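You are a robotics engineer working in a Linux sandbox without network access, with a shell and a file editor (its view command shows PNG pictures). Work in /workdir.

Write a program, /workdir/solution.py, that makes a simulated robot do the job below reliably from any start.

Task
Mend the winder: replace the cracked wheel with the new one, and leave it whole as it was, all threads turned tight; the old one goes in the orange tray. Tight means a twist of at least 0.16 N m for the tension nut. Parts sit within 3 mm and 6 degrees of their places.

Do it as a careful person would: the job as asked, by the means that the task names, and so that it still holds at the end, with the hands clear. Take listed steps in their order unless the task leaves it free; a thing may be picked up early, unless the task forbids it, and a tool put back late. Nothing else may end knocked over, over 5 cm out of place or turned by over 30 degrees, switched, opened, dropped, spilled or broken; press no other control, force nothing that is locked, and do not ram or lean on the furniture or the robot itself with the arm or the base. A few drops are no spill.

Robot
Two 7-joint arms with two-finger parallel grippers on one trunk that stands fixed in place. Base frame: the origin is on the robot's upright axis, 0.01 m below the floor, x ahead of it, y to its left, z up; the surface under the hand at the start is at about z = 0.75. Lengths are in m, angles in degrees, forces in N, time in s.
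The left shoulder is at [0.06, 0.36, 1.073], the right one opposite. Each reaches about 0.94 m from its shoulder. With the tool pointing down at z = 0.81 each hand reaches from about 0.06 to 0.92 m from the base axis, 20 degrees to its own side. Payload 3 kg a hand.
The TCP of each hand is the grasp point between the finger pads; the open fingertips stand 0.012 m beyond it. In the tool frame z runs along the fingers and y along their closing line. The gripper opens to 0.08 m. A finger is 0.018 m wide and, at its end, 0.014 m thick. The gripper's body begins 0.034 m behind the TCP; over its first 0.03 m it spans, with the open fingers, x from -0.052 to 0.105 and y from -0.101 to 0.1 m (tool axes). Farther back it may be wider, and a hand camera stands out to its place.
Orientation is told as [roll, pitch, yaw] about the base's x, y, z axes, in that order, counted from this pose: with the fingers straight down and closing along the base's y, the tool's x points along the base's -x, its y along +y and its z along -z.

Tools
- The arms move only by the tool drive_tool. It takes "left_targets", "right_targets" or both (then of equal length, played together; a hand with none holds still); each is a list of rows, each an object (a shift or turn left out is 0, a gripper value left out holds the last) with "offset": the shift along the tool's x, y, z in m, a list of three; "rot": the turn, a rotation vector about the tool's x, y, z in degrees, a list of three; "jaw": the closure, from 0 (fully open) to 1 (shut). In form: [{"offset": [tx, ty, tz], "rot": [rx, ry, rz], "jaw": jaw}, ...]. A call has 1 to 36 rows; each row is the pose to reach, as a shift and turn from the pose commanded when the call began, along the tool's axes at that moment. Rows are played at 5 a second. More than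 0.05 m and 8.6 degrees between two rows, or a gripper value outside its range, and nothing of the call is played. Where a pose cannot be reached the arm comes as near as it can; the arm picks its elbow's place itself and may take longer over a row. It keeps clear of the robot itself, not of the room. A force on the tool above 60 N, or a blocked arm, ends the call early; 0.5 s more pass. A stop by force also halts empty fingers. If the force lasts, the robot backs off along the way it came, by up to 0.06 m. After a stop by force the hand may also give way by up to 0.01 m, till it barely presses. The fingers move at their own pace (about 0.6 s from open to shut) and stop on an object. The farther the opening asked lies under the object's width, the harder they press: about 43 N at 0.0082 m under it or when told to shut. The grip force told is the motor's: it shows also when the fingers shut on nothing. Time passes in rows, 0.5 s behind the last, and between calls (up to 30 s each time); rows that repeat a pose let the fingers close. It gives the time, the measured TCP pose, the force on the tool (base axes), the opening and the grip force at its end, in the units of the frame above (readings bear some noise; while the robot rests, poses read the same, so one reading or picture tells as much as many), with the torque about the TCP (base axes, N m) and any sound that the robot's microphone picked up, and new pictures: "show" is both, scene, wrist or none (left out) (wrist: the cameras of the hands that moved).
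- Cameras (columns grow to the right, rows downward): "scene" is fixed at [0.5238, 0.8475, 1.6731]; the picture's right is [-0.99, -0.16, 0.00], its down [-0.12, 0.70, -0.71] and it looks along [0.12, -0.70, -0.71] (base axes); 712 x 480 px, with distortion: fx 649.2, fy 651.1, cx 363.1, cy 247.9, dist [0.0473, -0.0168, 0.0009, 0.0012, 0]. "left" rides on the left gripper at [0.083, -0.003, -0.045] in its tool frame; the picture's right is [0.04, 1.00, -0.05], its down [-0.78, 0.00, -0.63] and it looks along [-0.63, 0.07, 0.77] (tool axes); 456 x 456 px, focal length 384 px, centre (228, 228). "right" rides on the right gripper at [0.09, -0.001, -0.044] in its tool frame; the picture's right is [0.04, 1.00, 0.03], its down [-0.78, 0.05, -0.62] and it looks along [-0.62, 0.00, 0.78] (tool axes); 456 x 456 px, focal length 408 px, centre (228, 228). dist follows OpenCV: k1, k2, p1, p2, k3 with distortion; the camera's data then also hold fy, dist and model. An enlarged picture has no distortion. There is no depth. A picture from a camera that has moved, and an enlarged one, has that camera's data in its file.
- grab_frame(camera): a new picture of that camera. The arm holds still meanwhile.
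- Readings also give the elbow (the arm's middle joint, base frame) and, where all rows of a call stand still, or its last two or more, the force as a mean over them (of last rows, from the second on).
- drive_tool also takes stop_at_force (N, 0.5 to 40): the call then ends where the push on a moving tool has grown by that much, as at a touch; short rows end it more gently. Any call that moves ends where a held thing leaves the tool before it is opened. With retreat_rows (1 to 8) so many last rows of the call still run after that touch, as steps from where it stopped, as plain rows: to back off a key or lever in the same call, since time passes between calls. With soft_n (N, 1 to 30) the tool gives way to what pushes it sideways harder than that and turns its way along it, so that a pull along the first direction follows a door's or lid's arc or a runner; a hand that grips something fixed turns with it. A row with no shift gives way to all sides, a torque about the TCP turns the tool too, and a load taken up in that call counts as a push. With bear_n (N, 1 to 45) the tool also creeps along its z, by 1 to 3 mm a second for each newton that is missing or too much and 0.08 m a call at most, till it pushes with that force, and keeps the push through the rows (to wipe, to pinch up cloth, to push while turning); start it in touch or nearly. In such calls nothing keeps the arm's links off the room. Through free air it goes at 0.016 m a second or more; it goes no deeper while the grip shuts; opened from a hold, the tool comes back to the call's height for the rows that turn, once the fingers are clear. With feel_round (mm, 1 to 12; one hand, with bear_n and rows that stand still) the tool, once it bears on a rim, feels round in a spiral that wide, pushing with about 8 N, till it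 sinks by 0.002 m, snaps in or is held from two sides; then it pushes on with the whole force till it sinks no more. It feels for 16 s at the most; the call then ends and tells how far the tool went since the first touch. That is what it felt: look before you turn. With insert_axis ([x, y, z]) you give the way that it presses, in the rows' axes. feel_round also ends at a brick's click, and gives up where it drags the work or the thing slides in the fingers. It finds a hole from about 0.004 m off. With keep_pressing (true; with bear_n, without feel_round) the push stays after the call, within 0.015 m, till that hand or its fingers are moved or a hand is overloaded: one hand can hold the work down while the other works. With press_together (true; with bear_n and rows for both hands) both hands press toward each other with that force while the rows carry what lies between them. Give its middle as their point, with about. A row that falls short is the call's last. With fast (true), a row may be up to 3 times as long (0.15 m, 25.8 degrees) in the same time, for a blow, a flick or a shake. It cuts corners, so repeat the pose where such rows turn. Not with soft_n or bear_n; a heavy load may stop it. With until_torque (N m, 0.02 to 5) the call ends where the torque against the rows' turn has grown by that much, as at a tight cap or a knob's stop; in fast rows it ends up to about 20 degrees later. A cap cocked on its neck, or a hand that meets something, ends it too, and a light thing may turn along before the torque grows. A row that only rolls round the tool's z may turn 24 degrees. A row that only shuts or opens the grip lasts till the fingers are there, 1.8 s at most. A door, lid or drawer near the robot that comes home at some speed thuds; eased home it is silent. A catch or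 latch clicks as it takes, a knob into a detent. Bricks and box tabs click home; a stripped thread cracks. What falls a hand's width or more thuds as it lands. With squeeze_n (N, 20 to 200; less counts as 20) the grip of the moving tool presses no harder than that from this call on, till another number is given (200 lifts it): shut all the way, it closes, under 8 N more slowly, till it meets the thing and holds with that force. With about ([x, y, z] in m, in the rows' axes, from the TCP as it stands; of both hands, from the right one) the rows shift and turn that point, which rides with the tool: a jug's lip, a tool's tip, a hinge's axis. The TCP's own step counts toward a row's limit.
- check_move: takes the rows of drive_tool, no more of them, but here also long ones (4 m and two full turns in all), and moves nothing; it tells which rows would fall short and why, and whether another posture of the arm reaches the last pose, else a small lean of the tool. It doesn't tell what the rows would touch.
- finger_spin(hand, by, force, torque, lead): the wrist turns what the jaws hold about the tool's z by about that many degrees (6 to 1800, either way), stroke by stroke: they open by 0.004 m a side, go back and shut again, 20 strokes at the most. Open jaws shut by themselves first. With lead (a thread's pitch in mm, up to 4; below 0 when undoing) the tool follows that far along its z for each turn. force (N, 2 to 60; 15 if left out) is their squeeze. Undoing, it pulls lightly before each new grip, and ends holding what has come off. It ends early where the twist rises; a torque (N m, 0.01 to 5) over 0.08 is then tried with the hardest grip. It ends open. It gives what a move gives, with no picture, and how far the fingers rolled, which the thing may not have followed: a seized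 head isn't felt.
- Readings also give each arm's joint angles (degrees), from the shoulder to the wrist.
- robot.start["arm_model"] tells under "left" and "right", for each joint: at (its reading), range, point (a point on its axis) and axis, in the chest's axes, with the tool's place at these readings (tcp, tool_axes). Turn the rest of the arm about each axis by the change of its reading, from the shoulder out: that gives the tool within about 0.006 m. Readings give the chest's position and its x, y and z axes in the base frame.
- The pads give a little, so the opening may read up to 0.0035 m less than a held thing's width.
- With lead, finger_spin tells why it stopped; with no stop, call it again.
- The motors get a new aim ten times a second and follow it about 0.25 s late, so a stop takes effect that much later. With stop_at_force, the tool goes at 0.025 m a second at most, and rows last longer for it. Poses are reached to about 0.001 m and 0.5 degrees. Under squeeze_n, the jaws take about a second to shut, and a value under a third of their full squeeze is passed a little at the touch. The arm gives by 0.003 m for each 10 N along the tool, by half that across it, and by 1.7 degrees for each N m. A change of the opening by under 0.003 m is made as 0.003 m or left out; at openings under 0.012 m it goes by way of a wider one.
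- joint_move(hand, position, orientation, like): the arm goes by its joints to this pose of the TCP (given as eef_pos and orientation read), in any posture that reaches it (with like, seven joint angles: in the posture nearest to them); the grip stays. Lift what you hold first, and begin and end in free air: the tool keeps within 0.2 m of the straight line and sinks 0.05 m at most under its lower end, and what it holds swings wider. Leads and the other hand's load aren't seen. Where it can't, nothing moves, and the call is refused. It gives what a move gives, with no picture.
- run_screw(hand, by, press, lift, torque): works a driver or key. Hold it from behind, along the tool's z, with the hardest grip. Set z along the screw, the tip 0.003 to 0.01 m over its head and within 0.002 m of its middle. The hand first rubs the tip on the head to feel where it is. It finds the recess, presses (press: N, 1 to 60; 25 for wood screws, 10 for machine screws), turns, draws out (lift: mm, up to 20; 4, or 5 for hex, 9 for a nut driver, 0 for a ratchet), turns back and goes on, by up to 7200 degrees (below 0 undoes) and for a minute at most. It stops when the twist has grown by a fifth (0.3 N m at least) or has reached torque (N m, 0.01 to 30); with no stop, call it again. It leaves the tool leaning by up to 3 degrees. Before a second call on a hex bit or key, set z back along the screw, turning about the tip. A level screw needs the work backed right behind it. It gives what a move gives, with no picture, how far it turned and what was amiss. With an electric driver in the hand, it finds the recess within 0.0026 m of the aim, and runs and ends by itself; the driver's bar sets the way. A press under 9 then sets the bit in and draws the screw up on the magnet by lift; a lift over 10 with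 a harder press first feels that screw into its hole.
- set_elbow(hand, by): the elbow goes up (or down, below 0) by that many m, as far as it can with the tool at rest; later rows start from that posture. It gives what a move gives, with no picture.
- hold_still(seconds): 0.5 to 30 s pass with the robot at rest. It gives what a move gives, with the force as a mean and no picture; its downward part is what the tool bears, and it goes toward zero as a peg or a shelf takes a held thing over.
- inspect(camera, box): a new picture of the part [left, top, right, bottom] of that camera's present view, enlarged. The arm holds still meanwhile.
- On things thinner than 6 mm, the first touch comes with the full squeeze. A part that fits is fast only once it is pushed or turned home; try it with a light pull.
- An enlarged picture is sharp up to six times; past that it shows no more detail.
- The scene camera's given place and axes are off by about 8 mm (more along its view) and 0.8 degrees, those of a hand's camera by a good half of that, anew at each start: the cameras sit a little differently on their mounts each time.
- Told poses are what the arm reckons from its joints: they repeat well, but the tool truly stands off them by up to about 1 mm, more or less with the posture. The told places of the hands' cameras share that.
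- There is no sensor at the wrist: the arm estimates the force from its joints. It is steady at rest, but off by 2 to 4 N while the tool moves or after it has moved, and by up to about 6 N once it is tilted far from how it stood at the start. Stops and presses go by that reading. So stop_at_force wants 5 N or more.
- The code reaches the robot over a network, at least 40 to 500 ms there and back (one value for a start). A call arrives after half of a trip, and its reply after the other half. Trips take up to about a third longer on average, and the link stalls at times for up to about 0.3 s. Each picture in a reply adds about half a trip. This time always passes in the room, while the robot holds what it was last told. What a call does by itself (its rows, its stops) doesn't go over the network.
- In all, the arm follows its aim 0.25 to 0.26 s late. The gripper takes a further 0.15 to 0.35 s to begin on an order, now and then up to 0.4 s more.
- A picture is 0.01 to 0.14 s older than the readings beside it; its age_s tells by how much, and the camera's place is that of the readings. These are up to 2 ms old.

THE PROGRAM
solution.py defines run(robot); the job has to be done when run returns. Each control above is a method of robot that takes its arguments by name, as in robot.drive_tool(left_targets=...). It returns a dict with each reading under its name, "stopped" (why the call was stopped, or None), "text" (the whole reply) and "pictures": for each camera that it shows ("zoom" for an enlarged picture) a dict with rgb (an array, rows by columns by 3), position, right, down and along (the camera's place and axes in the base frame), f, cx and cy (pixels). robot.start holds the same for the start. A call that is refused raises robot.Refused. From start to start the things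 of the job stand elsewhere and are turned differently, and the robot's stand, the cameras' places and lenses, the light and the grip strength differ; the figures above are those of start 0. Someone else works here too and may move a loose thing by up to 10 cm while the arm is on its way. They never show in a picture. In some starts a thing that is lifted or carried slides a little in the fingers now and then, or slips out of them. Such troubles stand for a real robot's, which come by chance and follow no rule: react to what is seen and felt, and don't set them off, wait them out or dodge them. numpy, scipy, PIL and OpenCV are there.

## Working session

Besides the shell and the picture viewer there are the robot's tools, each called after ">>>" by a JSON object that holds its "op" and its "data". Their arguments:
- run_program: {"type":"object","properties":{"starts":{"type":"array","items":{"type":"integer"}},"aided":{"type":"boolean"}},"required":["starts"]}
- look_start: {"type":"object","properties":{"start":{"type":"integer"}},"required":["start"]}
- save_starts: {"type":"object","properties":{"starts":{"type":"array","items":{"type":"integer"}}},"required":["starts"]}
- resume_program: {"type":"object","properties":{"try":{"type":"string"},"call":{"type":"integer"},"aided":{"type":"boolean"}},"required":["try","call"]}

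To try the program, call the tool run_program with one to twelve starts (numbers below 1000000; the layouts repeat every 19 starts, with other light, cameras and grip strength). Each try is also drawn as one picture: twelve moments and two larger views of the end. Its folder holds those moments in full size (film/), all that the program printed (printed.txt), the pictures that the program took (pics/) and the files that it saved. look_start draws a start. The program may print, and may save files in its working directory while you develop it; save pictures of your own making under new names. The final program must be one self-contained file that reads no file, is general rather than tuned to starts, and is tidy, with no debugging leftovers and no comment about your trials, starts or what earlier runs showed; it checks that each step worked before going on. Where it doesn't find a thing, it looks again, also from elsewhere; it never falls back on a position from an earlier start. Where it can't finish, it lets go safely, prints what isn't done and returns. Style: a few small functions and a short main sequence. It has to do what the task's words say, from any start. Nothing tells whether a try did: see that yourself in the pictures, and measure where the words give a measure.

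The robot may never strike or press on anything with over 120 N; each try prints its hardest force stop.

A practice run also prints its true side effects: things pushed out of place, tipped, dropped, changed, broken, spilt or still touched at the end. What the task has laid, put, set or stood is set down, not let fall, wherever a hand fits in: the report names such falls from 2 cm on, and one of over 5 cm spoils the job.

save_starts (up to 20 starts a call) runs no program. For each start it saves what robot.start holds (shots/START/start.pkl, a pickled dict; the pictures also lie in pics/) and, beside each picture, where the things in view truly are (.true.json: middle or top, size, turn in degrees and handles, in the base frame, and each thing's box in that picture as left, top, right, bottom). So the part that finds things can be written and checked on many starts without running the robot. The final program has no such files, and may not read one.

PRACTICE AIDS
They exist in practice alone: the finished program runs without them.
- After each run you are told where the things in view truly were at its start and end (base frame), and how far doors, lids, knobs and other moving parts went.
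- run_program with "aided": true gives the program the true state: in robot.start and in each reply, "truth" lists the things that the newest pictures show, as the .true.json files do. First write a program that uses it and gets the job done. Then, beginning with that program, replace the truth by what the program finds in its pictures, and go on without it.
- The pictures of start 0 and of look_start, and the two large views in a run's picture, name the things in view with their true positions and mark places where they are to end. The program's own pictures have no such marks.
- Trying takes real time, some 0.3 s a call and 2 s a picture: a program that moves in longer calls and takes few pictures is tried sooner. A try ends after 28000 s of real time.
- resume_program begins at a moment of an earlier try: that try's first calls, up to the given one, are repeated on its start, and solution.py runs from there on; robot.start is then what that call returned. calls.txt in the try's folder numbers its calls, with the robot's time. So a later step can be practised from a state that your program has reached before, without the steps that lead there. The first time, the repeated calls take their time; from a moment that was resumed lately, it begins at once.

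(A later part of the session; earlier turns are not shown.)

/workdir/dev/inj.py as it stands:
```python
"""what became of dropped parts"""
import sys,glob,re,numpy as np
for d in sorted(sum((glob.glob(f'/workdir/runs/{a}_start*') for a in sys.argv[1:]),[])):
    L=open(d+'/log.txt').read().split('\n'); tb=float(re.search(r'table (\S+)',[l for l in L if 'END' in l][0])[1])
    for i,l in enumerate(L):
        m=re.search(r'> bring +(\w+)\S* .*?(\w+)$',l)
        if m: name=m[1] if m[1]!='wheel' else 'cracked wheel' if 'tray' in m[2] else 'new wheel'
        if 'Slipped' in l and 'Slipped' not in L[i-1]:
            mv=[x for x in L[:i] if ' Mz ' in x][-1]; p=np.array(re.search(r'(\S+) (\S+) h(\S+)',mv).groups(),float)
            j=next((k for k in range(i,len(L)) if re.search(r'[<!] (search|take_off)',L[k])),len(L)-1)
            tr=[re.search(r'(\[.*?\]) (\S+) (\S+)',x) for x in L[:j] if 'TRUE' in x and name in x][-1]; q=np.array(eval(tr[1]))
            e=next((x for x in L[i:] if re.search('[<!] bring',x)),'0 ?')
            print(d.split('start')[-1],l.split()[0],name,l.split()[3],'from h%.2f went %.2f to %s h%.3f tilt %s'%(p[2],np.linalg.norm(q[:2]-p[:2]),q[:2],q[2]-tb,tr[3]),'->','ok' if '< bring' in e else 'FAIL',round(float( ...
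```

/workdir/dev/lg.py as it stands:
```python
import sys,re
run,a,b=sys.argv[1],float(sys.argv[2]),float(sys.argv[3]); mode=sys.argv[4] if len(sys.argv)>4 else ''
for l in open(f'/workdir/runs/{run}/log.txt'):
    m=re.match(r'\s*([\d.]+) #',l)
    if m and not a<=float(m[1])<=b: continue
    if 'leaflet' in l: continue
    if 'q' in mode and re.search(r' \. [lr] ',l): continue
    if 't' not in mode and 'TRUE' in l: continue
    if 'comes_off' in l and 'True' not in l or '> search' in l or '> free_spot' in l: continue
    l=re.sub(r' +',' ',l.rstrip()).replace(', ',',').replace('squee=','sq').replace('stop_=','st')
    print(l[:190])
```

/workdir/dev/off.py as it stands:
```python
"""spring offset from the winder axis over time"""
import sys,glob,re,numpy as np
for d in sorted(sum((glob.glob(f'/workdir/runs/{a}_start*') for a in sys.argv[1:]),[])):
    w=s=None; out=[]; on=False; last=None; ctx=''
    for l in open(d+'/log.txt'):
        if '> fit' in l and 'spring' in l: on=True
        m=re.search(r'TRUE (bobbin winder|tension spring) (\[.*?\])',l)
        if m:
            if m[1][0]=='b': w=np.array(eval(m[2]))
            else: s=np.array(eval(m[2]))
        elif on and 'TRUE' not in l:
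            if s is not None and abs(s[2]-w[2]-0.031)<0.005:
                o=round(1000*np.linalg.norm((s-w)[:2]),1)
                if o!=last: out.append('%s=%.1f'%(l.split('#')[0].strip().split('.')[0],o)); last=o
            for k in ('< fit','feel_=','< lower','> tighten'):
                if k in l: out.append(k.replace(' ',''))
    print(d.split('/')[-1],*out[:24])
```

```bash
cd /workdir; python dev/inj.py 025
```

```text
13 214.4 nut set_down from h0.06 went 0.01 to [0.696 0.223] h0.007 tilt 0 -> ok 28 s
13 259.9 spring set_down from h0.14 went 0.16 to [ 0.611 -0.19 ] h0.008 tilt 90 -> ok 211 s
13 517.9 cracked wheel lay_in_tray from h0.17 went 0.07 to [0.642 0.126] h0.020 tilt 59 -> FAIL 52 s
48 228.1 nut set_down from h0.15 went 0.12 to [ 0.772 -0.077] h0.142 tilt 0 -> ok 30 s
48 307.8 disc set_down from h0.14 went 0.04 to [0.701 0.014] h0.004 tilt 180 -> ok 32 s
48 537.6 spring slide_down from h0.20 went 0.19 to [ 0.675 -0.239] h0.010 tilt 0 -> ok 145 s
48 730.2 nut screw_on from h0.11 went 0.04 to [ 0.79  -0.112] h0.054 tilt 0 -> ok 360 s
49 344.9 cracked wheel set_down from h0.16 went 0.01 to [0.749 0.182] h0.011 tilt 0 -> ok 31 s
49 423.6 new wheel pick_up from h0.12 went 0.00 to [0.651 0.138] h0.007 tilt 0 -> ok 29 s
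49 470.5 disc slide_down from h0.20 went 0.03 to [ 0.693 -0.03 ] h0.048 tilt 0 -> ok 84 s
50 232.5 spring set_down from h0.15 went 0.06 to [ 0.619 -0.334] h0.008 tilt 0 -> ok 66 s
50 486.2 nut start_thread from h0.14 went 0.00 to [ 0.678 -0.276] h0.105 tilt 0 -> ok 280 s
50 502.8 nut take_off from h0.15 went 0.00 to [ 0.678 -0.276] h0.105 tilt 0 -> ok 263 s
52 349.6 new wheel pick_up from h0.14 went 0.00 to [0.595 0.004] h0.007 tilt 0 -> ok 31 s
53 215.8 nut set_down from h0.06 went 0.00 to [ 0.629 -0.158] h0.138 tilt 0 -> ok 32 s
53 270.0 spring set_down from h0.05 went 0.20 to [0.702 0.011] h0.086 tilt 0 -> ok 80 s
53 495.1 new wheel pick_up from h0.14 went 0.00 to [ 0.724 -0.228] h0.007 tilt 0 -> ok 31 s
53 801.8 nut screw_on from h0.11 went 0.04 to [ 0.735 -0.019] h0.053 tilt 0 -> ok 357 s
54 235.5 spring set_down from h0.05 went 0.00 to [ 0.637 -0.167] h0.009 tilt 0 -> ok 63 s
54 318.6 disc set_down from h0.14 went 0.19 to [ 0.554 -0.003] h0.135 tilt 0 -> ok 65 s
54 342.2 disc set_down from h0.04 went 0.00 to [ 0.565 -0.19 ] h0.004 tilt 180 -> ok 42 s
54 358.9 disc pick_up from h0.12 went 0.00 to [ 0.565 -0.19 ] h0.004 tilt 180 -> ok 25 s
54 436.6 new wheel pick_up from h0.12 went 0.00 to [ 0.728 -0.201] h0.007 tilt 0 -> ok 32 s
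55 293.4 cracked wheel set_down from h0.05 went 0.02 to [0.652 0.079] h0.006 tilt 0 -> ok 60 s
55 404.7 disc pick_up from h0.10 went 0.00 to [ 0.824 -0.26 ] h0.003 tilt 0 -> ok 28 s
55 449.9 spring pick_up from h0.14 went 0.01 to [ 0.756 -0.259] h0.008 tilt 0 -> ok 77 s
56 419.0 disc pick_up from h0.10 went 0.00 to [ 0.682 -0.183] h0.004 tilt 0 -> ok 36 s
57 309.6 cracked wheel set_down from h0.14 went 0.11 to [ 0.598 -0.119] h0.006 tilt 0 -> ok 72 s
57 406.4 new wheel slide_down from h0.19 went 0.10 to [ 0.582 -0.156] h0.006 tilt 180 -> ok 68 s
57 494.2 disc pick_up from h0.14 went 0.00 to [0.579 0.091] h0.003 tilt 0 -> ok 33 s
57 593.0 nut pick_up from h0.10 went 0.01 to [ 0.559 -0.133] h0.007 tilt 0 -> ok 259 s
```

```bash
cd /workdir; python dev/lg.py 025_start48 703 731 t | cut -c1-130; echo; python dev/lg.py 025_start53 776 803 t | cut -c1-130; python dev/off.py 025 | cut -c1-200; python dev/aim.py 023 025 | grep nut
```

```text
705.8 #349 . r 13 0.7715 -0.0758 h0.1448 [0.0,0.0,66.5] F [0.4,-1.7,-0.2] Mz 0.16 w 0.0283 31.4
705.8 #349 TRUE tension nut [0.773,-0.073,0.878] -156.0 180 [0.87,0.886]
709.6 #350 . r 19 st6 0.7723 -0.0759 h0.1212 [0.0,0.0,66.5] F [-0.8,-2.4,-0.7] Mz 0.22 w 0.0283 30.7 TOUCH
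709.6 #350 TRUE tension nut [0.774,-0.073,0.854] -156.0 180 [0.846,0.862]
711.0 #351 . r 3 bear_=15 0.7732 -0.0755 h0.1211 [-0.2,-0.3,66.5] F [-4.1,-1.8,14.6] Mz 0.2 w 0.0283 31.1
711.0 #351 TRUE bobbin winder [0.772,-0.076,0.793] -110.0 0 [0.739,0.846]
711.0 #351 TRUE tension nut [0.775,-0.072,0.854] -156.0 180 [0.846,0.863]
717.2 #352 . r 27 until=0.28 0.7743 -0.0770 h0.1211 [0.5,0.0,-68.0] F [-0.3,-2.2,13.6] Mz -0.01 w 0.0283 30.2
717.2 #352 TRUE bobbin winder [0.771,-0.076,0.793] -110.0 0 [0.739,0.846]
717.2 #352 TRUE tension nut [0.776,-0.081,0.854] 69.0 179 [0.846,0.863]
718.4 #353 . r 2 0.7731 -0.0767 h0.1213 [-0.3,0.0,-68.0] F [2.3,-2.0,4.5] Mz 0.18 w 0.0283 30.9
718.4 #353 TRUE tension nut [0.774,-0.08,0.854] 69.0 179 [0.846,0.863]
719.6 #354 . r 2 0.7719 -0.0762 h0.1211 [-0.2,-0.1,-68.0] F [0.7,-2.4,2.1] Mz 0.01 w 0.0283 31.1
719.6 #354 TRUE tension nut [0.773,-0.08,0.854] 69.0 179 [0.846,0.863]
720.7 #355 . r 2 0.7720 -0.0759 h0.1219 [-0.3,0.0,-68.0] F [0.5,-2.0,-0.9] Mz -0.02 w 0.0283 30.9
720.7 #355 TRUE tension nut [0.773,-0.08,0.855] 69.0 179 [0.847,0.863]
720.7 #355 < start_thread True
722.1 #356 . r 1 sq30 0.7722 -0.0759 h0.1222 [-0.3,0.0,-68.0] F [0.4,-2.0,-0.8] Mz 0.0 w 0.0393 0.1
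722.1 #356 TRUE tension spring [0.772,-0.075,0.826] -58.0 0 [0.816,0.835]
722.1 #356 TRUE tension nut [0.79,-0.112,0.793] -33.0 0 [0.785,0.801]
725.3 #357 . r 12 0.7718 -0.0758 h0.1225 [0.0,0.0,-157.8] F [0.3,-1.1,1.4] Mz 0.16 w 0.0393 0.1
726.5 #358 . r 2 0.7723 -0.0767 h0.1110 [-0.1,-0.1,-158.4] F [0.3,-1.2,-0.4] Mz 0.13 w 0.0393 0.1
730.2 #359 . r 1 sq30 0.7722 -0.0765 h0.1111 [-0.1,-0.1,-158.1] F [-0.5,-1.7,-0.1] Mz 0.21 w 0.0057 32.2
730.2 #359 TRUE bobbin winder [0.772,-0.077,0.793] -110.0 0 [0.739,0.846]
730.2 #359 TRUE pressure disc [0.772,-0.077,0.812] 146.0 180 [0.807,0.816]
730.2 #359 ! screw_on Slipped()

776.4 #371 . r 10 0.7025 0.0125 h0.1443 [-0.3,0.2,74.9] F [-0.9,-1.7,-0.6] Mz 0.0 w 0.0289 30.8
776.4 #371 TRUE tension nut [0.703,0.016,0.887] -140.0 157 [0.872,0.903]
780.7 #372 . r 18 st6 0.7028 0.0129 h0.1175 [0.2,0.1,75.3] F [-1.8,-1.1,0.0] Mz -0.02 w 0.0289 30.7 TOUCH
780.7 #372 TRUE tension nut [0.704,0.016,0.86] -139.0 157 [0.845,0.875]
782.1 #373 . r 3 bear_=15 0.7030 0.0135 h0.1162 [-0.1,-0.1,75.3] F [-6.3,-3.1,12.9] Mz -0.04 w 0.0289 30.7
782.1 #373 TRUE tension nut [0.704,0.017,0.859] -142.0 149 [0.842,0.876]
788.5 #374 . r 28 until=0.28 0.7052 0.0081 h0.1140 [0.0,0.0,-60.2] F [-1.1,-10.1,9.2] Mz -0.13 w 0.0289 30.7
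788.5 #374 TRUE tension nut [0.707,0.005,0.859] 78.0 142 [0.84,0.878]
789.7 #375 . r 2 0.7040 0.0095 h0.1141 [-0.1,0.0,-60.2] F [-1.4,-7.3,3.3] Mz -0.27 w 0.0289 30.2
789.7 #375 TRUE tension nut [0.705,0.007,0.859] 78.0 142 [0.84,0.878]
790.9 #376 . r 2 0.7032 0.0099 h0.1140 [-0.3,0.1,-60.2] F [-1.1,-6.7,-0.9] Mz -0.28 w 0.0289 30.5
792.2 #377 . r 2 0.7031 0.0099 h0.1142 [0.3,-0.2,-60.4] F [0.7,-6.5,-2.3] Mz -0.15 w 0.0289 30.1
792.2 #377 TRUE tension nut [0.705,0.007,0.859] 78.0 143 [0.84,0.878]
792.2 #377 < start_thread True
794.0 #378 . r 1 sq30 0.7031 0.0099 h0.1143 [0.3,-0.2,-60.4] F [0.7,-0.3,-0.7] Mz -0.16 w 0.0398 0.0
794.0 #378 TRUE pressure disc [0.703,0.01,0.82] -80.0 0 [0.816,0.824]
794.0 #378 TRUE tension spring [0.7,0.013,0.834] -168.0 0 [0.824,0.843]
794.0 #378 TRUE tension nut [0.735,-0.019,0.801] 8.0 0 [0.793,0.809]
797.2 #379 . r 12 0.7034 0.0127 h0.1161 [0.1,0.6,-149.2] F [0.0,-3.1,-0.1] Mz -0.26 w 0.0398 0.0
798.5 #380 . r 2 0.7015 0.0115 h0.1124 [-0.1,-0.2,-149.6] F [0.7,-2.1,1.3] Mz -0.23 w 0.0398 0.0
801.8 #381 . r 1 sq30 0.7019 0.0103 h0.1126 [-0.1,-0.1,-149.7] F [0.4,-2.0,0.6] Mz -0.18 w 0.0056 31.8
801.8 #381 ! screw_on Slipped()
025_start13
025_start48 <fit 700=1.4 717=1.0 717=1.4 730=2.0 751=1.0 >tighten
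025_start49 581=1.4 587=1.0 593=0.0 <fit 626=1.4 662=1.0 671=0.0 726=1.0 751=0.0 760=1.0 807=1.4 808=1.0 >tighten 847=0.0 867=1.0 >tighten 877=0.0
025_start50 452=1.4 458=0.0 462=1.0 465=0.0 <fit 528=1.0 534=0.0 580=1.0 581=0.0 625=1.0 634=0.0 650=1.0 673=0.0 692=1.0 697=1.4 >tighten 733=1.0 744=0.0 745=1.0 >tighten 756=1.4 759=0.0
025_start52 443=1.0 457=0.0 <fit >tighten 628=1.0 721=0.0 >tighten
025_start53 579=0.0 <fit 626=1.4 797=2.8 981=3.6 1006=2.8 1037=3.6 1044=4.2 1051=3.6 >tighten 1083=4.2 >tighten 1123=3.6 >tighten
025_start54 531=2.0 537=1.4 540=2.2 543=1.0 <fit 584=0.0 664=1.0 687=0.0 >tighten 742=1.0 >tighten 815=2.8 >tighten
025_start55 514=1.0 520=0.0 <fit 648=1.0 >tighten
025_start56 487=2.2 494=1.0 501=0.0 <fit >tighten
025_start57 559=1.4 565=0.0 572=1.0 <fit 640=0.0 640=1.0 673=2.0 696=1.0 709=2.0 732=1.0 778=2.0 787=1.0 >tighten
11 nut part-tcp [ 0.0 -1.1] axis-est [-0.2 -0.9] tcp-est [ 0.4 -1.3] 
16 nut part-tcp [ 1.3  0.6] axis-est [ 0.8  0.1] tcp-est [ 0.3 -0.1] 
19 nut part-tcp [ 1.2  0.3] axis-est [ 0.8 -0.3] tcp-est [-30.9   0.8] 
40 nut part-tcp [ 0.7 -0.6] axis-est [-0.5  0.2] tcp-est [-0.1 -1.1] 
41 nut part-tcp [ 1.2  0.2] axis-est [ 0.9  0.7] tcp-est [ 0.1  0.6] 
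43 nut part-tcp [ 0.1 -0.9] axis-est [ 0.3  1.3] tcp-est [ 0.1 -0.5] 
44 nut part-tcp [ 0.7  0.5] axis-est [-0.2  0.6] tcp-est [ 0.2  0.1] 
45 nut part-tcp [ 0.6 -0.1] axis-est [-0.6 -0.1] tcp-est [-0.2  0.1] 
46 nut part-tcp [ 2.2  0.5] axis-est [ 0.1 -0.0] tcp-est [-0.2 -0.9] 
47 nut part-tcp [ 1.4 -1.1] axis-est [ 0.0 -0.1] tcp-est [ 0.7 -1.6] 
48 nut part-tcp [ 2.9 -0.2] axis-est [-0.9 -0.1] tcp-est [-0.6  0.3] 
48 nut part-tcp [ 1.3 -0.3] axis-est [-0.2  0.2] tcp-est [ 0.6 -0.8] 
49 nut part-tcp [-0.3 -0.0] axis-est [ 0.2 -0.2] tcp-est [ 0.9 -0.4] 
50 nut part-tcp [ 1.6  0.7] axis-est [-0.3  0.9] tcp-est [-0.4 -0.1] 
50 nut part-tcp [-0.8  1.4] axis-est [ 0.1  1.2] tcp-est [ 0.3 -0.8] 
52 nut part-tcp [ 0.9 -0.9] axis-est [ 0.9 -0.1] tcp-est [ 0.1  0.0] 
53 nut part-tcp [ 3.0 -0.5] axis-est [-0.1  0.6] tcp-est [-0.5 -0.7] 
53 nut part-tcp [ 3.2 -0.4] axis-est [-0.4  0.5] tcp-est [ 0.5  0.2] 
53 nut part-tcp [-0.3  0.1] axis-est [-0.2  0.7] tcp-est [ 0.8 -0.1] 
54 nut part-tcp [ 1.7  0.1] axis-est [-0.2 -0.3] tcp-est [ 0.1 -0.2] 
55 nut part-tcp [ 1.1  0.0] axis-est [-0.1  0.1] tcp-est [-0.0 -0.8] 
56 nut part-tcp [-0.1 -0.7] axis-est [-0.6  0.2] tcp-est [ 0.3  0.4] 
57 nut part-tcp [ 2.0 -0.2] axis-est [-0.2  0.3] tcp-est [ 0.2 -0.2] 
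```

```bash
cd /workdir && wc -l dev/main.py && sed -n 1,420p dev/main.py
```

```text
987 dev/main.py
"""Mend the bobbin winder: swap its cracked wheel for the new one.

The nut, spring and disc come off the spindle and wait on free table, the cracked wheel goes
into the tray, and the stack is rebuilt on the new wheel. Things are found with the hand
cameras; heights and seats are checked by touch. Lengths are in m and angles in degrees.
"""
from collections import namedtuple
from dataclasses import dataclass

import cv2
import numpy as np
from scipy import ndimage
from scipy.optimize import least_squares
from scipy.signal import fftconvolve
from scipy.spatial.transform import Rotation

UP = np.array([0.0, 0.0, 1.0])
ROUGH_TABLE = 0.745     # only serves the first pictures, until the table is touched
FINGERTIP = 0.0123      # beyond the TCP
GIVE = 0.0003           # of the arm, for each newton along the tool
HOVER = 0.145           # the TCP travels this high over the table
AMPLE = 0.015           # clearance or spare reach beyond which more is no better
LEAN_BACK, LEAN_AHEAD = 45, -15     # the hand's pitch; beyond these it meets the table
PITCHES = (0, LEAN_AHEAD, 15, 25, 35)
RIGHTING = ((0, 0), (45, 0), (90, 0), (0, LEAN_BACK), (0, LEAN_AHEAD))   # turns and pitches
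STROKE = 270            # of the wrist on the nut
PRESS = 15              # N on the nut, which keeps the winder from turning along
TIGHT = 0.16            # N m
TORQUE_NOISE = 0.24     # N m; a single reading is off by less than this

# The winder at nominal size; heights count from the table.
DECK, SPINDLE_TIP = 0.045, 0.100
FELT_RADIUS, PLATE_RADIUS, FELT_TO_PLATE = 0.0162, 0.0175, 0.1386
SPINDLE_OFFSET = (-0.0059, -0.0012)     # from midway between these two, across and along
TRAY_FLOOR, TRAY_RIM = 0.004, 0.025
THREAD = 0.001

Circle = namedtuple("Circle", "place radius score colour plain")
Box = namedtuple("Box", "place yaw size")
Grip = namedtuple("Grip", "margin yaw pitch")
Parts = namedtuple("Parts", "nut spring disc old_wheel new_wheel")


@dataclass
class Part:
    name: str
    colour: str
    radius: float
    height: float
    seat: float                 # of its underside on the spindle
    hold: float                 # of the TCP over its underside
    place: np.ndarray = None    # middle of its underside; None on the spindle
    tumbled: bool = False       # it may be lying on its side


def make_parts(scale):
    """The parts at the winder's measured size."""
    rows = [("tension nut", "dark", 0.014, 0.015, 0.090, 0.013),
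            ("tension spring", "dark", 0.00825, 0.018, 0.072, 0.015),
            ("pressure disc", "light", 0.016, 0.008, 0.064, 0.012),
            ("cracked wheel", "yellow", 0.019, 0.013, 0.051, 0.0185),
            ("new wheel", "light", 0.019, 0.013, 0.051, 0.0185)]
    return Parts(*(Part(name, colour, radius * scale, height * scale, seat * scale,
                        max(hold * scale, FINGERTIP + 0.0015))
                   for name, colour, radius, height, seat, hold in rows))


class Failed(Exception):
    """A step that could not be done."""


class Slipped(Exception):
    """The part in the hand is gone."""


# ---------------------------------------------------------------- geometry

def heading(yaw):
    angle = np.radians(yaw)
    return np.stack([np.cos(angle), np.sin(angle), 0 * angle], -1)


def level_axes(yaw):
    return heading([yaw, yaw + 90])


def bearing(vector):
    return np.degrees(np.arctan2(vector[1], vector[0]))


def at_height(point, z):
    return np.array([point[0], point[1], z])


def apart(a, b):
    """Level distance between points."""
    return np.linalg.norm((a - b)[..., :2], axis=-1)


def grid(xs, ys, z):
    return np.stack(np.meshgrid(xs, ys, [z], indexing="ij"), -1)[:, :, 0]


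def outside(box, points):
    """Level distance of points from a box's outline, negative within it."""
    local = (points - box.place) @ level_axes(box.yaw).T
    return (abs(local) - box.size / 2).max(-1)


def tool_axes(angles):
    """The tool's axes as columns, for [roll, pitch, yaw]."""
    return Rotation.from_euler("xyz", angles, degrees=True).as_matrix() * [-1, 1, -1]


# ---------------------------------------------------------------- seeing

class View:
    """A hand camera's picture, and where it was taken from."""

    def __init__(self, picture, tool, camera_error):
        self.rgb = np.float32(picture["rgb"])
        self.eye = np.array(picture["position"]) + tool @ camera_error
        self.off_fingers = tool @ [1, 0, 1.2]
        self.axes = np.array([picture["right"], picture["down"], picture["along"]])
        self.focal, self.middle = picture["f"], np.array([picture["cx"], picture["cy"]]) - 0.5

    def colours(self, points):
        """The colours at a 2-D array of points, and which of them are in the picture."""
        local = (points - self.eye) @ self.axes.T
        pixels = np.float32(self.middle + self.focal * local[..., :2] / local[..., 2:].clip(0.01))
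        seen = ((pixels >= 0) & (pixels <= len(self.rgb) - 1)).all(-1)
        seen &= (points - self.eye) @ self.off_fingers > 0
        return cv2.remap(self.rgb, pixels, None, cv2.INTER_LINEAR, None, cv2.BORDER_REPLICATE), seen

    def plan(self, z):
        """The level z as seen from straight above: points, their spacing, colours, in view."""
        drop = self.eye[2] - z
        steps = np.linspace(-1, 1, 400) * (0.07 + 0.65 * drop)
        points = self.eye - self.axes[2] * drop / self.axes[2, 2] + grid(steps, steps, 0)
        return (points, steps[1] - steps[0], *self.colours(points))


def edges(rgb):
    """Squared gradients as complex numbers, so that both senses of an edge count alike."""
    dx, dy = (ndimage.gaussian_filter(np.sqrt(rgb), (1, 1, 0), order)
              for order in ((1, 0, 0), (0, 1, 0)))
    return ((dx + 1j * dy) ** 2).mean(-1)


def measure_circle(view, place, radius, score, wall):
    """Fit a roughly known circle to its rim and tell how its face looks. With a wall of some
    height under it, the wall's foot serves as the rim on the camera's side."""
    rays, radii = heading(np.arange(0, 360, 5)), radius + np.linspace(-0.0025, 0.0025, 49)
    hubs = place - np.outer(rays @ (view.eye - place) > radius, wall * UP)
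    rim = np.sqrt(view.colours(hubs[:, None] + rays[:, None] * radii[:, None])[0])
    step = np.linalg.norm(ndimage.gaussian_filter1d(rim, 4, axis=1, order=1), axis=2)
    dx, dy, radius = least_squares(lambda x: ((rays + UP) @ x - radii[step.argmax(1)]) / 0.0002,
                                   [0, 0, radius], loss="cauchy", x_scale=0.001).x
    place = place + [dx, dy, 0]
    rings = view.colours(place + rays * radius * np.array([0.45, 0.6, 0.75, 1.5])[:, None, None])[0]
    red, green, blue = np.median(rings[:3], (0, 1))
    colour = ("red" if red > 1.7 * green else "yellow" if red > 1.5 * blue + 15 else
              "dark" if green < 0.8 * np.percentile(rings[3].max(-1), 75) else "light")
    return Circle(place, radius, score, colour, np.mean(abs(rings[:3, :, 1] - green) < 0.1 * green))


def find_circles(view, z, radius, slack, wall=0):
    """Level circles at height z, within the share `slack` of that radius."""
    points, cell, rgb, seen = view.plan(z)
    field = edges(rgb)
    field *= seen / (abs(field) + 0.005)
    half = int(1.3 * radius / cell) + 1
    offsets = np.arange(-half, half + 1)[:, None] + 1j * np.arange(-half, half + 1)
    radii, scores = radius * np.arange(1 - slack, 1.01 + slack, 0.03), []
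    for ring in np.exp(-(abs(offsets) - radii[:, None, None] / cell) ** 2):
        kernel = ring * np.exp(-2j * np.angle(offsets)) / ring.sum()
        scores.append(fftconvolve(field, kernel, "same").real)
    best, which = np.max(scores, 0), np.argmax(scores, 0)
    peaks = (best == ndimage.maximum_filter(best, half)) & (best > 0.55)
    return [measure_circle(view, *peak, wall)
            for peak in zip(points[peaks], radii[which[peaks]], best[peaks])]


def find_patches(mask, seen, cell, least, most):
    """The connected patches of a plan's mask that have such an area and are wholly in view."""
    labels, _ = ndimage.label(mask & seen)
    areas = np.bincount(labels.ravel()) * cell ** 2
    patches = [labels == k for k in np.flatnonzero((areas > least) & (areas < most)) if k]
    return [patch for patch in patches if seen[ndimage.binary_dilation(patch)].all()]


def find_winder(view, table, scale=1.03, slack=0.17):
    """The winder, known by the red felt and the black plate on either side of its spindle."""
    circles = find_circles(view, table + DECK * scale, 0.0168 * scale, slack + 0.04)
    found = []
    for felt in (c for c in circles if c.colour == "red"):
        for plate in (c for c in circles if c.colour == "dark"):
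            size = apart(felt.place, plate.place) / FELT_TO_PLATE
            sizes = np.array([felt.radius / FELT_RADIUS, plate.radius / PLATE_RADIUS])
            if abs(size / scale - 1) < slack and np.allclose(sizes, size, rtol=0.08):
                yaw = bearing(felt.place - plate.place) - 90
                axis = (felt.place + plate.place) / 2 + SPINDLE_OFFSET @ level_axes(yaw) * size
                found.append(Box(axis, yaw, size * np.array([0.09, 0.19])))
    return found


def find_tray(view, table):
    """The tray: an orange rectangle about as large as a palm."""
    points, cell, rgb, seen = view.plan(table + TRAY_RIM / 2)
    orange = (rgb[..., 0] > 1.5 * rgb[..., 1]) & (rgb[..., 0] > 0.4 * np.median(rgb[seen]))
    found = []
    for patch in find_patches(orange, seen, cell, 0.002, 0.025):
        outline = cv2.convexHull(np.float32(points[patch][:, :2]))
        middle, size, yaw = cv2.minAreaRect(outline)
        if 0.075 < min(size) and max(size) < 0.17 and cv2.contourArea(outline) > 0.85 * np.prod(size):
            place = at_height(middle, table + TRAY_FLOOR)
            slant = level_axes(yaw) @ (place - view.eye) / (view.eye[2] - table)
            found.append(Box(place, yaw, size - TRAY_RIM * abs(slant)))
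    return found


def coil_axis(view, middle):
    """The bearing of a lying spring's axis, along which its coils show as the clearest stripes."""
    yaws, steps = np.arange(0, 180, 5), np.linspace(-0.006, 0.006, 49)
    window = grid(steps, 0.6 * steps, 0)[..., :2]
    profiles = [view.colours(middle + window @ level_axes(yaw))[0] for yaw in yaws]
    stripes = ndimage.gaussian_filter1d(np.sqrt(profiles).mean((2, 3)), 2, order=2)
    return yaws[stripes.std(1).argmax()]


def find_spring(view, part, support):
    """The spring: a dark patch of its size."""
    points, cell, rgb, seen = view.plan(support + part.height / 2)
    grey = rgb.max(-1)
    dark = grey < 0.55 * ndimage.grey_closing(grey, int(0.045 / cell))
    dark = ndimage.binary_fill_holes(ndimage.grey_closing(dark, int(0.003 / cell) + 1))
    found = []
    for patch in find_patches(dark, seen, cell, 0.00012, 0.0007):
        middle, size, _ = cv2.minAreaRect(np.float32(points[patch][:, :2]))
        around = ndimage.binary_dilation(patch, iterations=int(0.008 / cell)) & ~patch
        if (1.6 * part.radius < min(size) < 2.8 * part.radius and max(size) < 5 * part.radius
                and patch.sum() * cell ** 2 > 0.6 * np.prod(size)
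                and np.percentile(grey[patch], 30) < 0.45 * np.median(grey[around])):
            axis = coil_axis(view, at_height(middle, support + part.radius))
            found.append(Box(at_height(middle, support + part.height), axis, size))
    return found


def find_part(view, part, support):
    """The part's top, supposing that it rests at the height `support`."""
    if part.name == "tension spring":
        return find_spring(view, part, support)
    wall = part.height * (part.colour == "dark")
    return [c for c in find_circles(view, support + part.height, part.radius, 0.06, wall)
            if c.score > 0.68 and c.colour == part.colour and abs(c.radius / part.radius - 1) < 0.085
            and (c.colour != "light" or c.plain > 0.8)]


def still_there(view, part):
    """Whether the part's dark middle is in its place; this shows even in the hand's shadow."""
    radii = np.array([0.001, 0.002, 0.004, 0.007, 2 * part.radius])[:, None, None]
    rings = part.place + UP * part.height + radii * heading(np.arange(0, 360, 10))
    grey = view.colours(rings)[0].max(-1)
    return np.percentile(grey[:-1], 10) < 0.65 * np.percentile(grey[-1], 75)


def nut_is_down(view, nut, top):
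    """Whether the dark nut ends at the far edge of this top; sitting higher, it would hide more."""
    rays = heading(bearing(top - view.eye) + np.arange(-30, 31, 5))
    radii = nut.radius + np.array([-0.004, 0.0015])[:, None, None]
    within, beyond = np.median(view.colours(top + radii * rays)[0].max(-1), 1)
    return beyond > 1.4 * within


# ---------------------------------------------------------------- the hands

class Hand:
    """One arm with its gripper and camera."""

    def __init__(self, robot, name):
        self.robot, self.name, self.reply = robot, name, robot.start
        self.side = 1 if name == "left" else -1
        self.shoulder = np.array([0.06, 0.36 * self.side, 1.073])
        self.rest = np.array([0.385, 0.48 * self.side, 1.12])
        self.camera_error = np.zeros(3)     # in tool axes
        self.load = None

    def read(self, key):
        return np.array(self.reply[f"{self.name}_{key}"], float)

    @property
    def tcp(self):
        return self.read("eef_pos")

    @property
    def angles(self):
        """Roll, pitch and yaw, the yaw counted on through the wrist's whole travel."""
        roll, pitch, yaw = self.read("orientation")
        wrist = bearing(self.tcp - self.shoulder) + self.side * self.read("joint angles")[6]
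        return np.array([roll, pitch, yaw + 360 * round((wrist - yaw) / 360)])

    @property
    def turn(self):
        return self.angles[2] - self.middle_yaw(self.tcp)

    def middle_yaw(self, point):
        """The yaw at this point from which the wrist can turn 150 degrees either way."""
        return bearing(point - self.shoulder) - 45 * self.side

    def spare_reach(self, point, along=-UP):
        return 0.797 - np.linalg.norm(point - 0.2 * along - self.shoulder, axis=-1)

    def holds(self, part):
        widths = [2 * part.radius, part.height] if part.tumbled else [2 * part.radius]
        return self.read("finger_force") > 5 and min(abs(self.read("width") - widths)) < 0.004

    def drive(self, rows, **options):
        """Play rows; returns why they were stopped, or None."""
        self.reply = self.robot.drive_tool(**{f"{self.name}_targets": rows}, **options)
        stopped = self.reply["stopped"]
        if self.load and ("left the tool" in (stopped or "") or not self.holds(self.load)):
            self.load = None
            raise Slipped
        return stopped

    def jaws(self, width, squeeze=30):
        self.load = None
        self.drive([{"jaw": float(1 - width / 0.08)}], squeeze_n=squeeze)

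    def grip(self, part, squeeze=30):
        """Shut the jaws; tells whether they met something as wide as the part."""
        self.jaws(0, squeeze)
        self.load = part if self.holds(part) else None
        return self.load is part

    def move(self, point, yaw=None, pitch=0, step=0.04, **options):
        """Go straight to a pose, by `step` a row; returns why it was stopped, or None."""
        start, axes = self.angles, tool_axes(self.angles)
        turn = np.array([0, pitch, start[2] if yaw is None else yaw]) - start
        shift = (point - self.tcp) @ axes
        count = int(max(np.linalg.norm(shift) / step, np.linalg.norm(turn) / 8)) + 1
        rows = [{"offset": (shift * share).tolist(),
                 "rot": Rotation.from_matrix(axes.T @ tool_axes(start + turn * share))
                                .as_rotvec(degrees=True).tolist()}
                for share in np.minimum(np.arange(1, count + 2) / count, 1)]
        stopped = self.drive(rows[:36], **options)
        return stopped if stopped or count <= 36 else self.move(point, yaw, pitch, step, **options)

    def feel(self, point, pitch=0, step=0.002, force=6):
        """Go slowly toward a point and stop at a touch."""
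        return self.move(point, None, pitch, step, stop_at_force=force)

    def travel(self, point, yaw, pitch=0):
        """Move through free air, as near to the point as the arm reaches."""
        out = point - at_height(self.shoulder, point[2])
        point = point + out / np.linalg.norm(out) * min(
            self.spare_reach(point, tool_axes([0, pitch, yaw])[:, 2]) + 0.003, 0)
        yaw = self.middle_yaw(point) + np.clip((yaw - self.middle_yaw(point) + 180) % 360 - 180, -150, 150)
        stopped = self.move(point, yaw, pitch)
        if stopped:
            raise Failed(f"the {self.name} arm is held up: {stopped}")

    def twist(self, turn, step=23, **options):
        """Roll the wrist to this turn from its middle; a falling turn screws down."""
        angle = self.turn - turn
        rows = [{"rot": [0, 0, float(roll)]}
                for roll in np.linspace(0, angle, int(abs(angle) / step) + 2)[1:]]
        stopped = self.drive(rows[:36], **options)
        return stopped if stopped or len(rows) <= 36 else self.twist(turn, step, **options)

    def press(self):
        """Bear down on what is held; the push lasts until the hand moves or opens."""
        self.drive([{}] * 3, bear_n=PRESS)

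    def look(self):
        picture = self.robot.grab_frame(camera=self.name)["pictures"][self.name]
        return View(picture, tool_axes(self.angles), self.camera_error)


def hand_clearance(obstacles, tcp, axes, opening):
    """How far fingers, body and camera keep from the obstacles, for each set of tool axes."""
    near = obstacles[apart(obstacles, tcp) < 0.22] - tcp
    x, y, z = np.moveaxis(near @ axes, -1, 0)
    blocks = [(-0.010, 0.010, opening / 2 + 0.017, FINGERTIP),
              (-0.045, 0.035, 0.101, -0.034),
              (0, 0.110, 0.025, -0.030)]
    gaps = [np.max([x0 - x, x - x1, abs(y) - half_width, z - front], 0)
            for x0, x1, half_width, front in blocks]
    return np.min(gaps, (0, 2), initial=1)


def best_grip(hand, part, place, obstacles, poses=((0, 0),), axis=None):
    """The yaw at this place with the most room and reach for all the poses (turn, pitch).
    A lying part is best taken along its axis."""
    tcp, above = place + UP * part.hold, obstacles[obstacles[:, 2] > place[2] + 0.002]
    middle = hand.middle_yaw(place)
    if axis is None:
        yaws = middle + np.arange(-150, 151 - max(poses)[0], 15)
        dislike = 1e-5 * abs(yaws - bearing(place - hand.shoulder))
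    else:
        yaws = middle + np.arange((axis - middle) % 15 - 150, 151, 15)
        dislike = 0.01 * (abs(np.sin(np.radians(yaws - axis))) > 0.1)
    margins = np.full(len(yaws), AMPLE)
    for turn, pitch in poses:
        axes = tool_axes([(0, pitch, yaw + turn) for yaw in yaws])
        margins = np.min([margins, hand.spare_reach(tcp, axes[:, :, 2]),
                          hand_clearance(above, tcp, axes, 2 * part.radius + 0.012)], 0)
    best = np.argmax(margins - dislike)
    return Grip(margins[best], yaws[best], poses[0][1])


# ---------------------------------------------------------------- the bench

class Bench:
    """What is known of the table and the things on it, and the ways to look at them."""

    def __init__(self, robot):
        self.hands = [Hand(robot, "left"), Hand(robot, "right")]
        self.table, self.scale = ROUGH_TABLE, 1.0
        self.main = self.winder = self.tray = None
```

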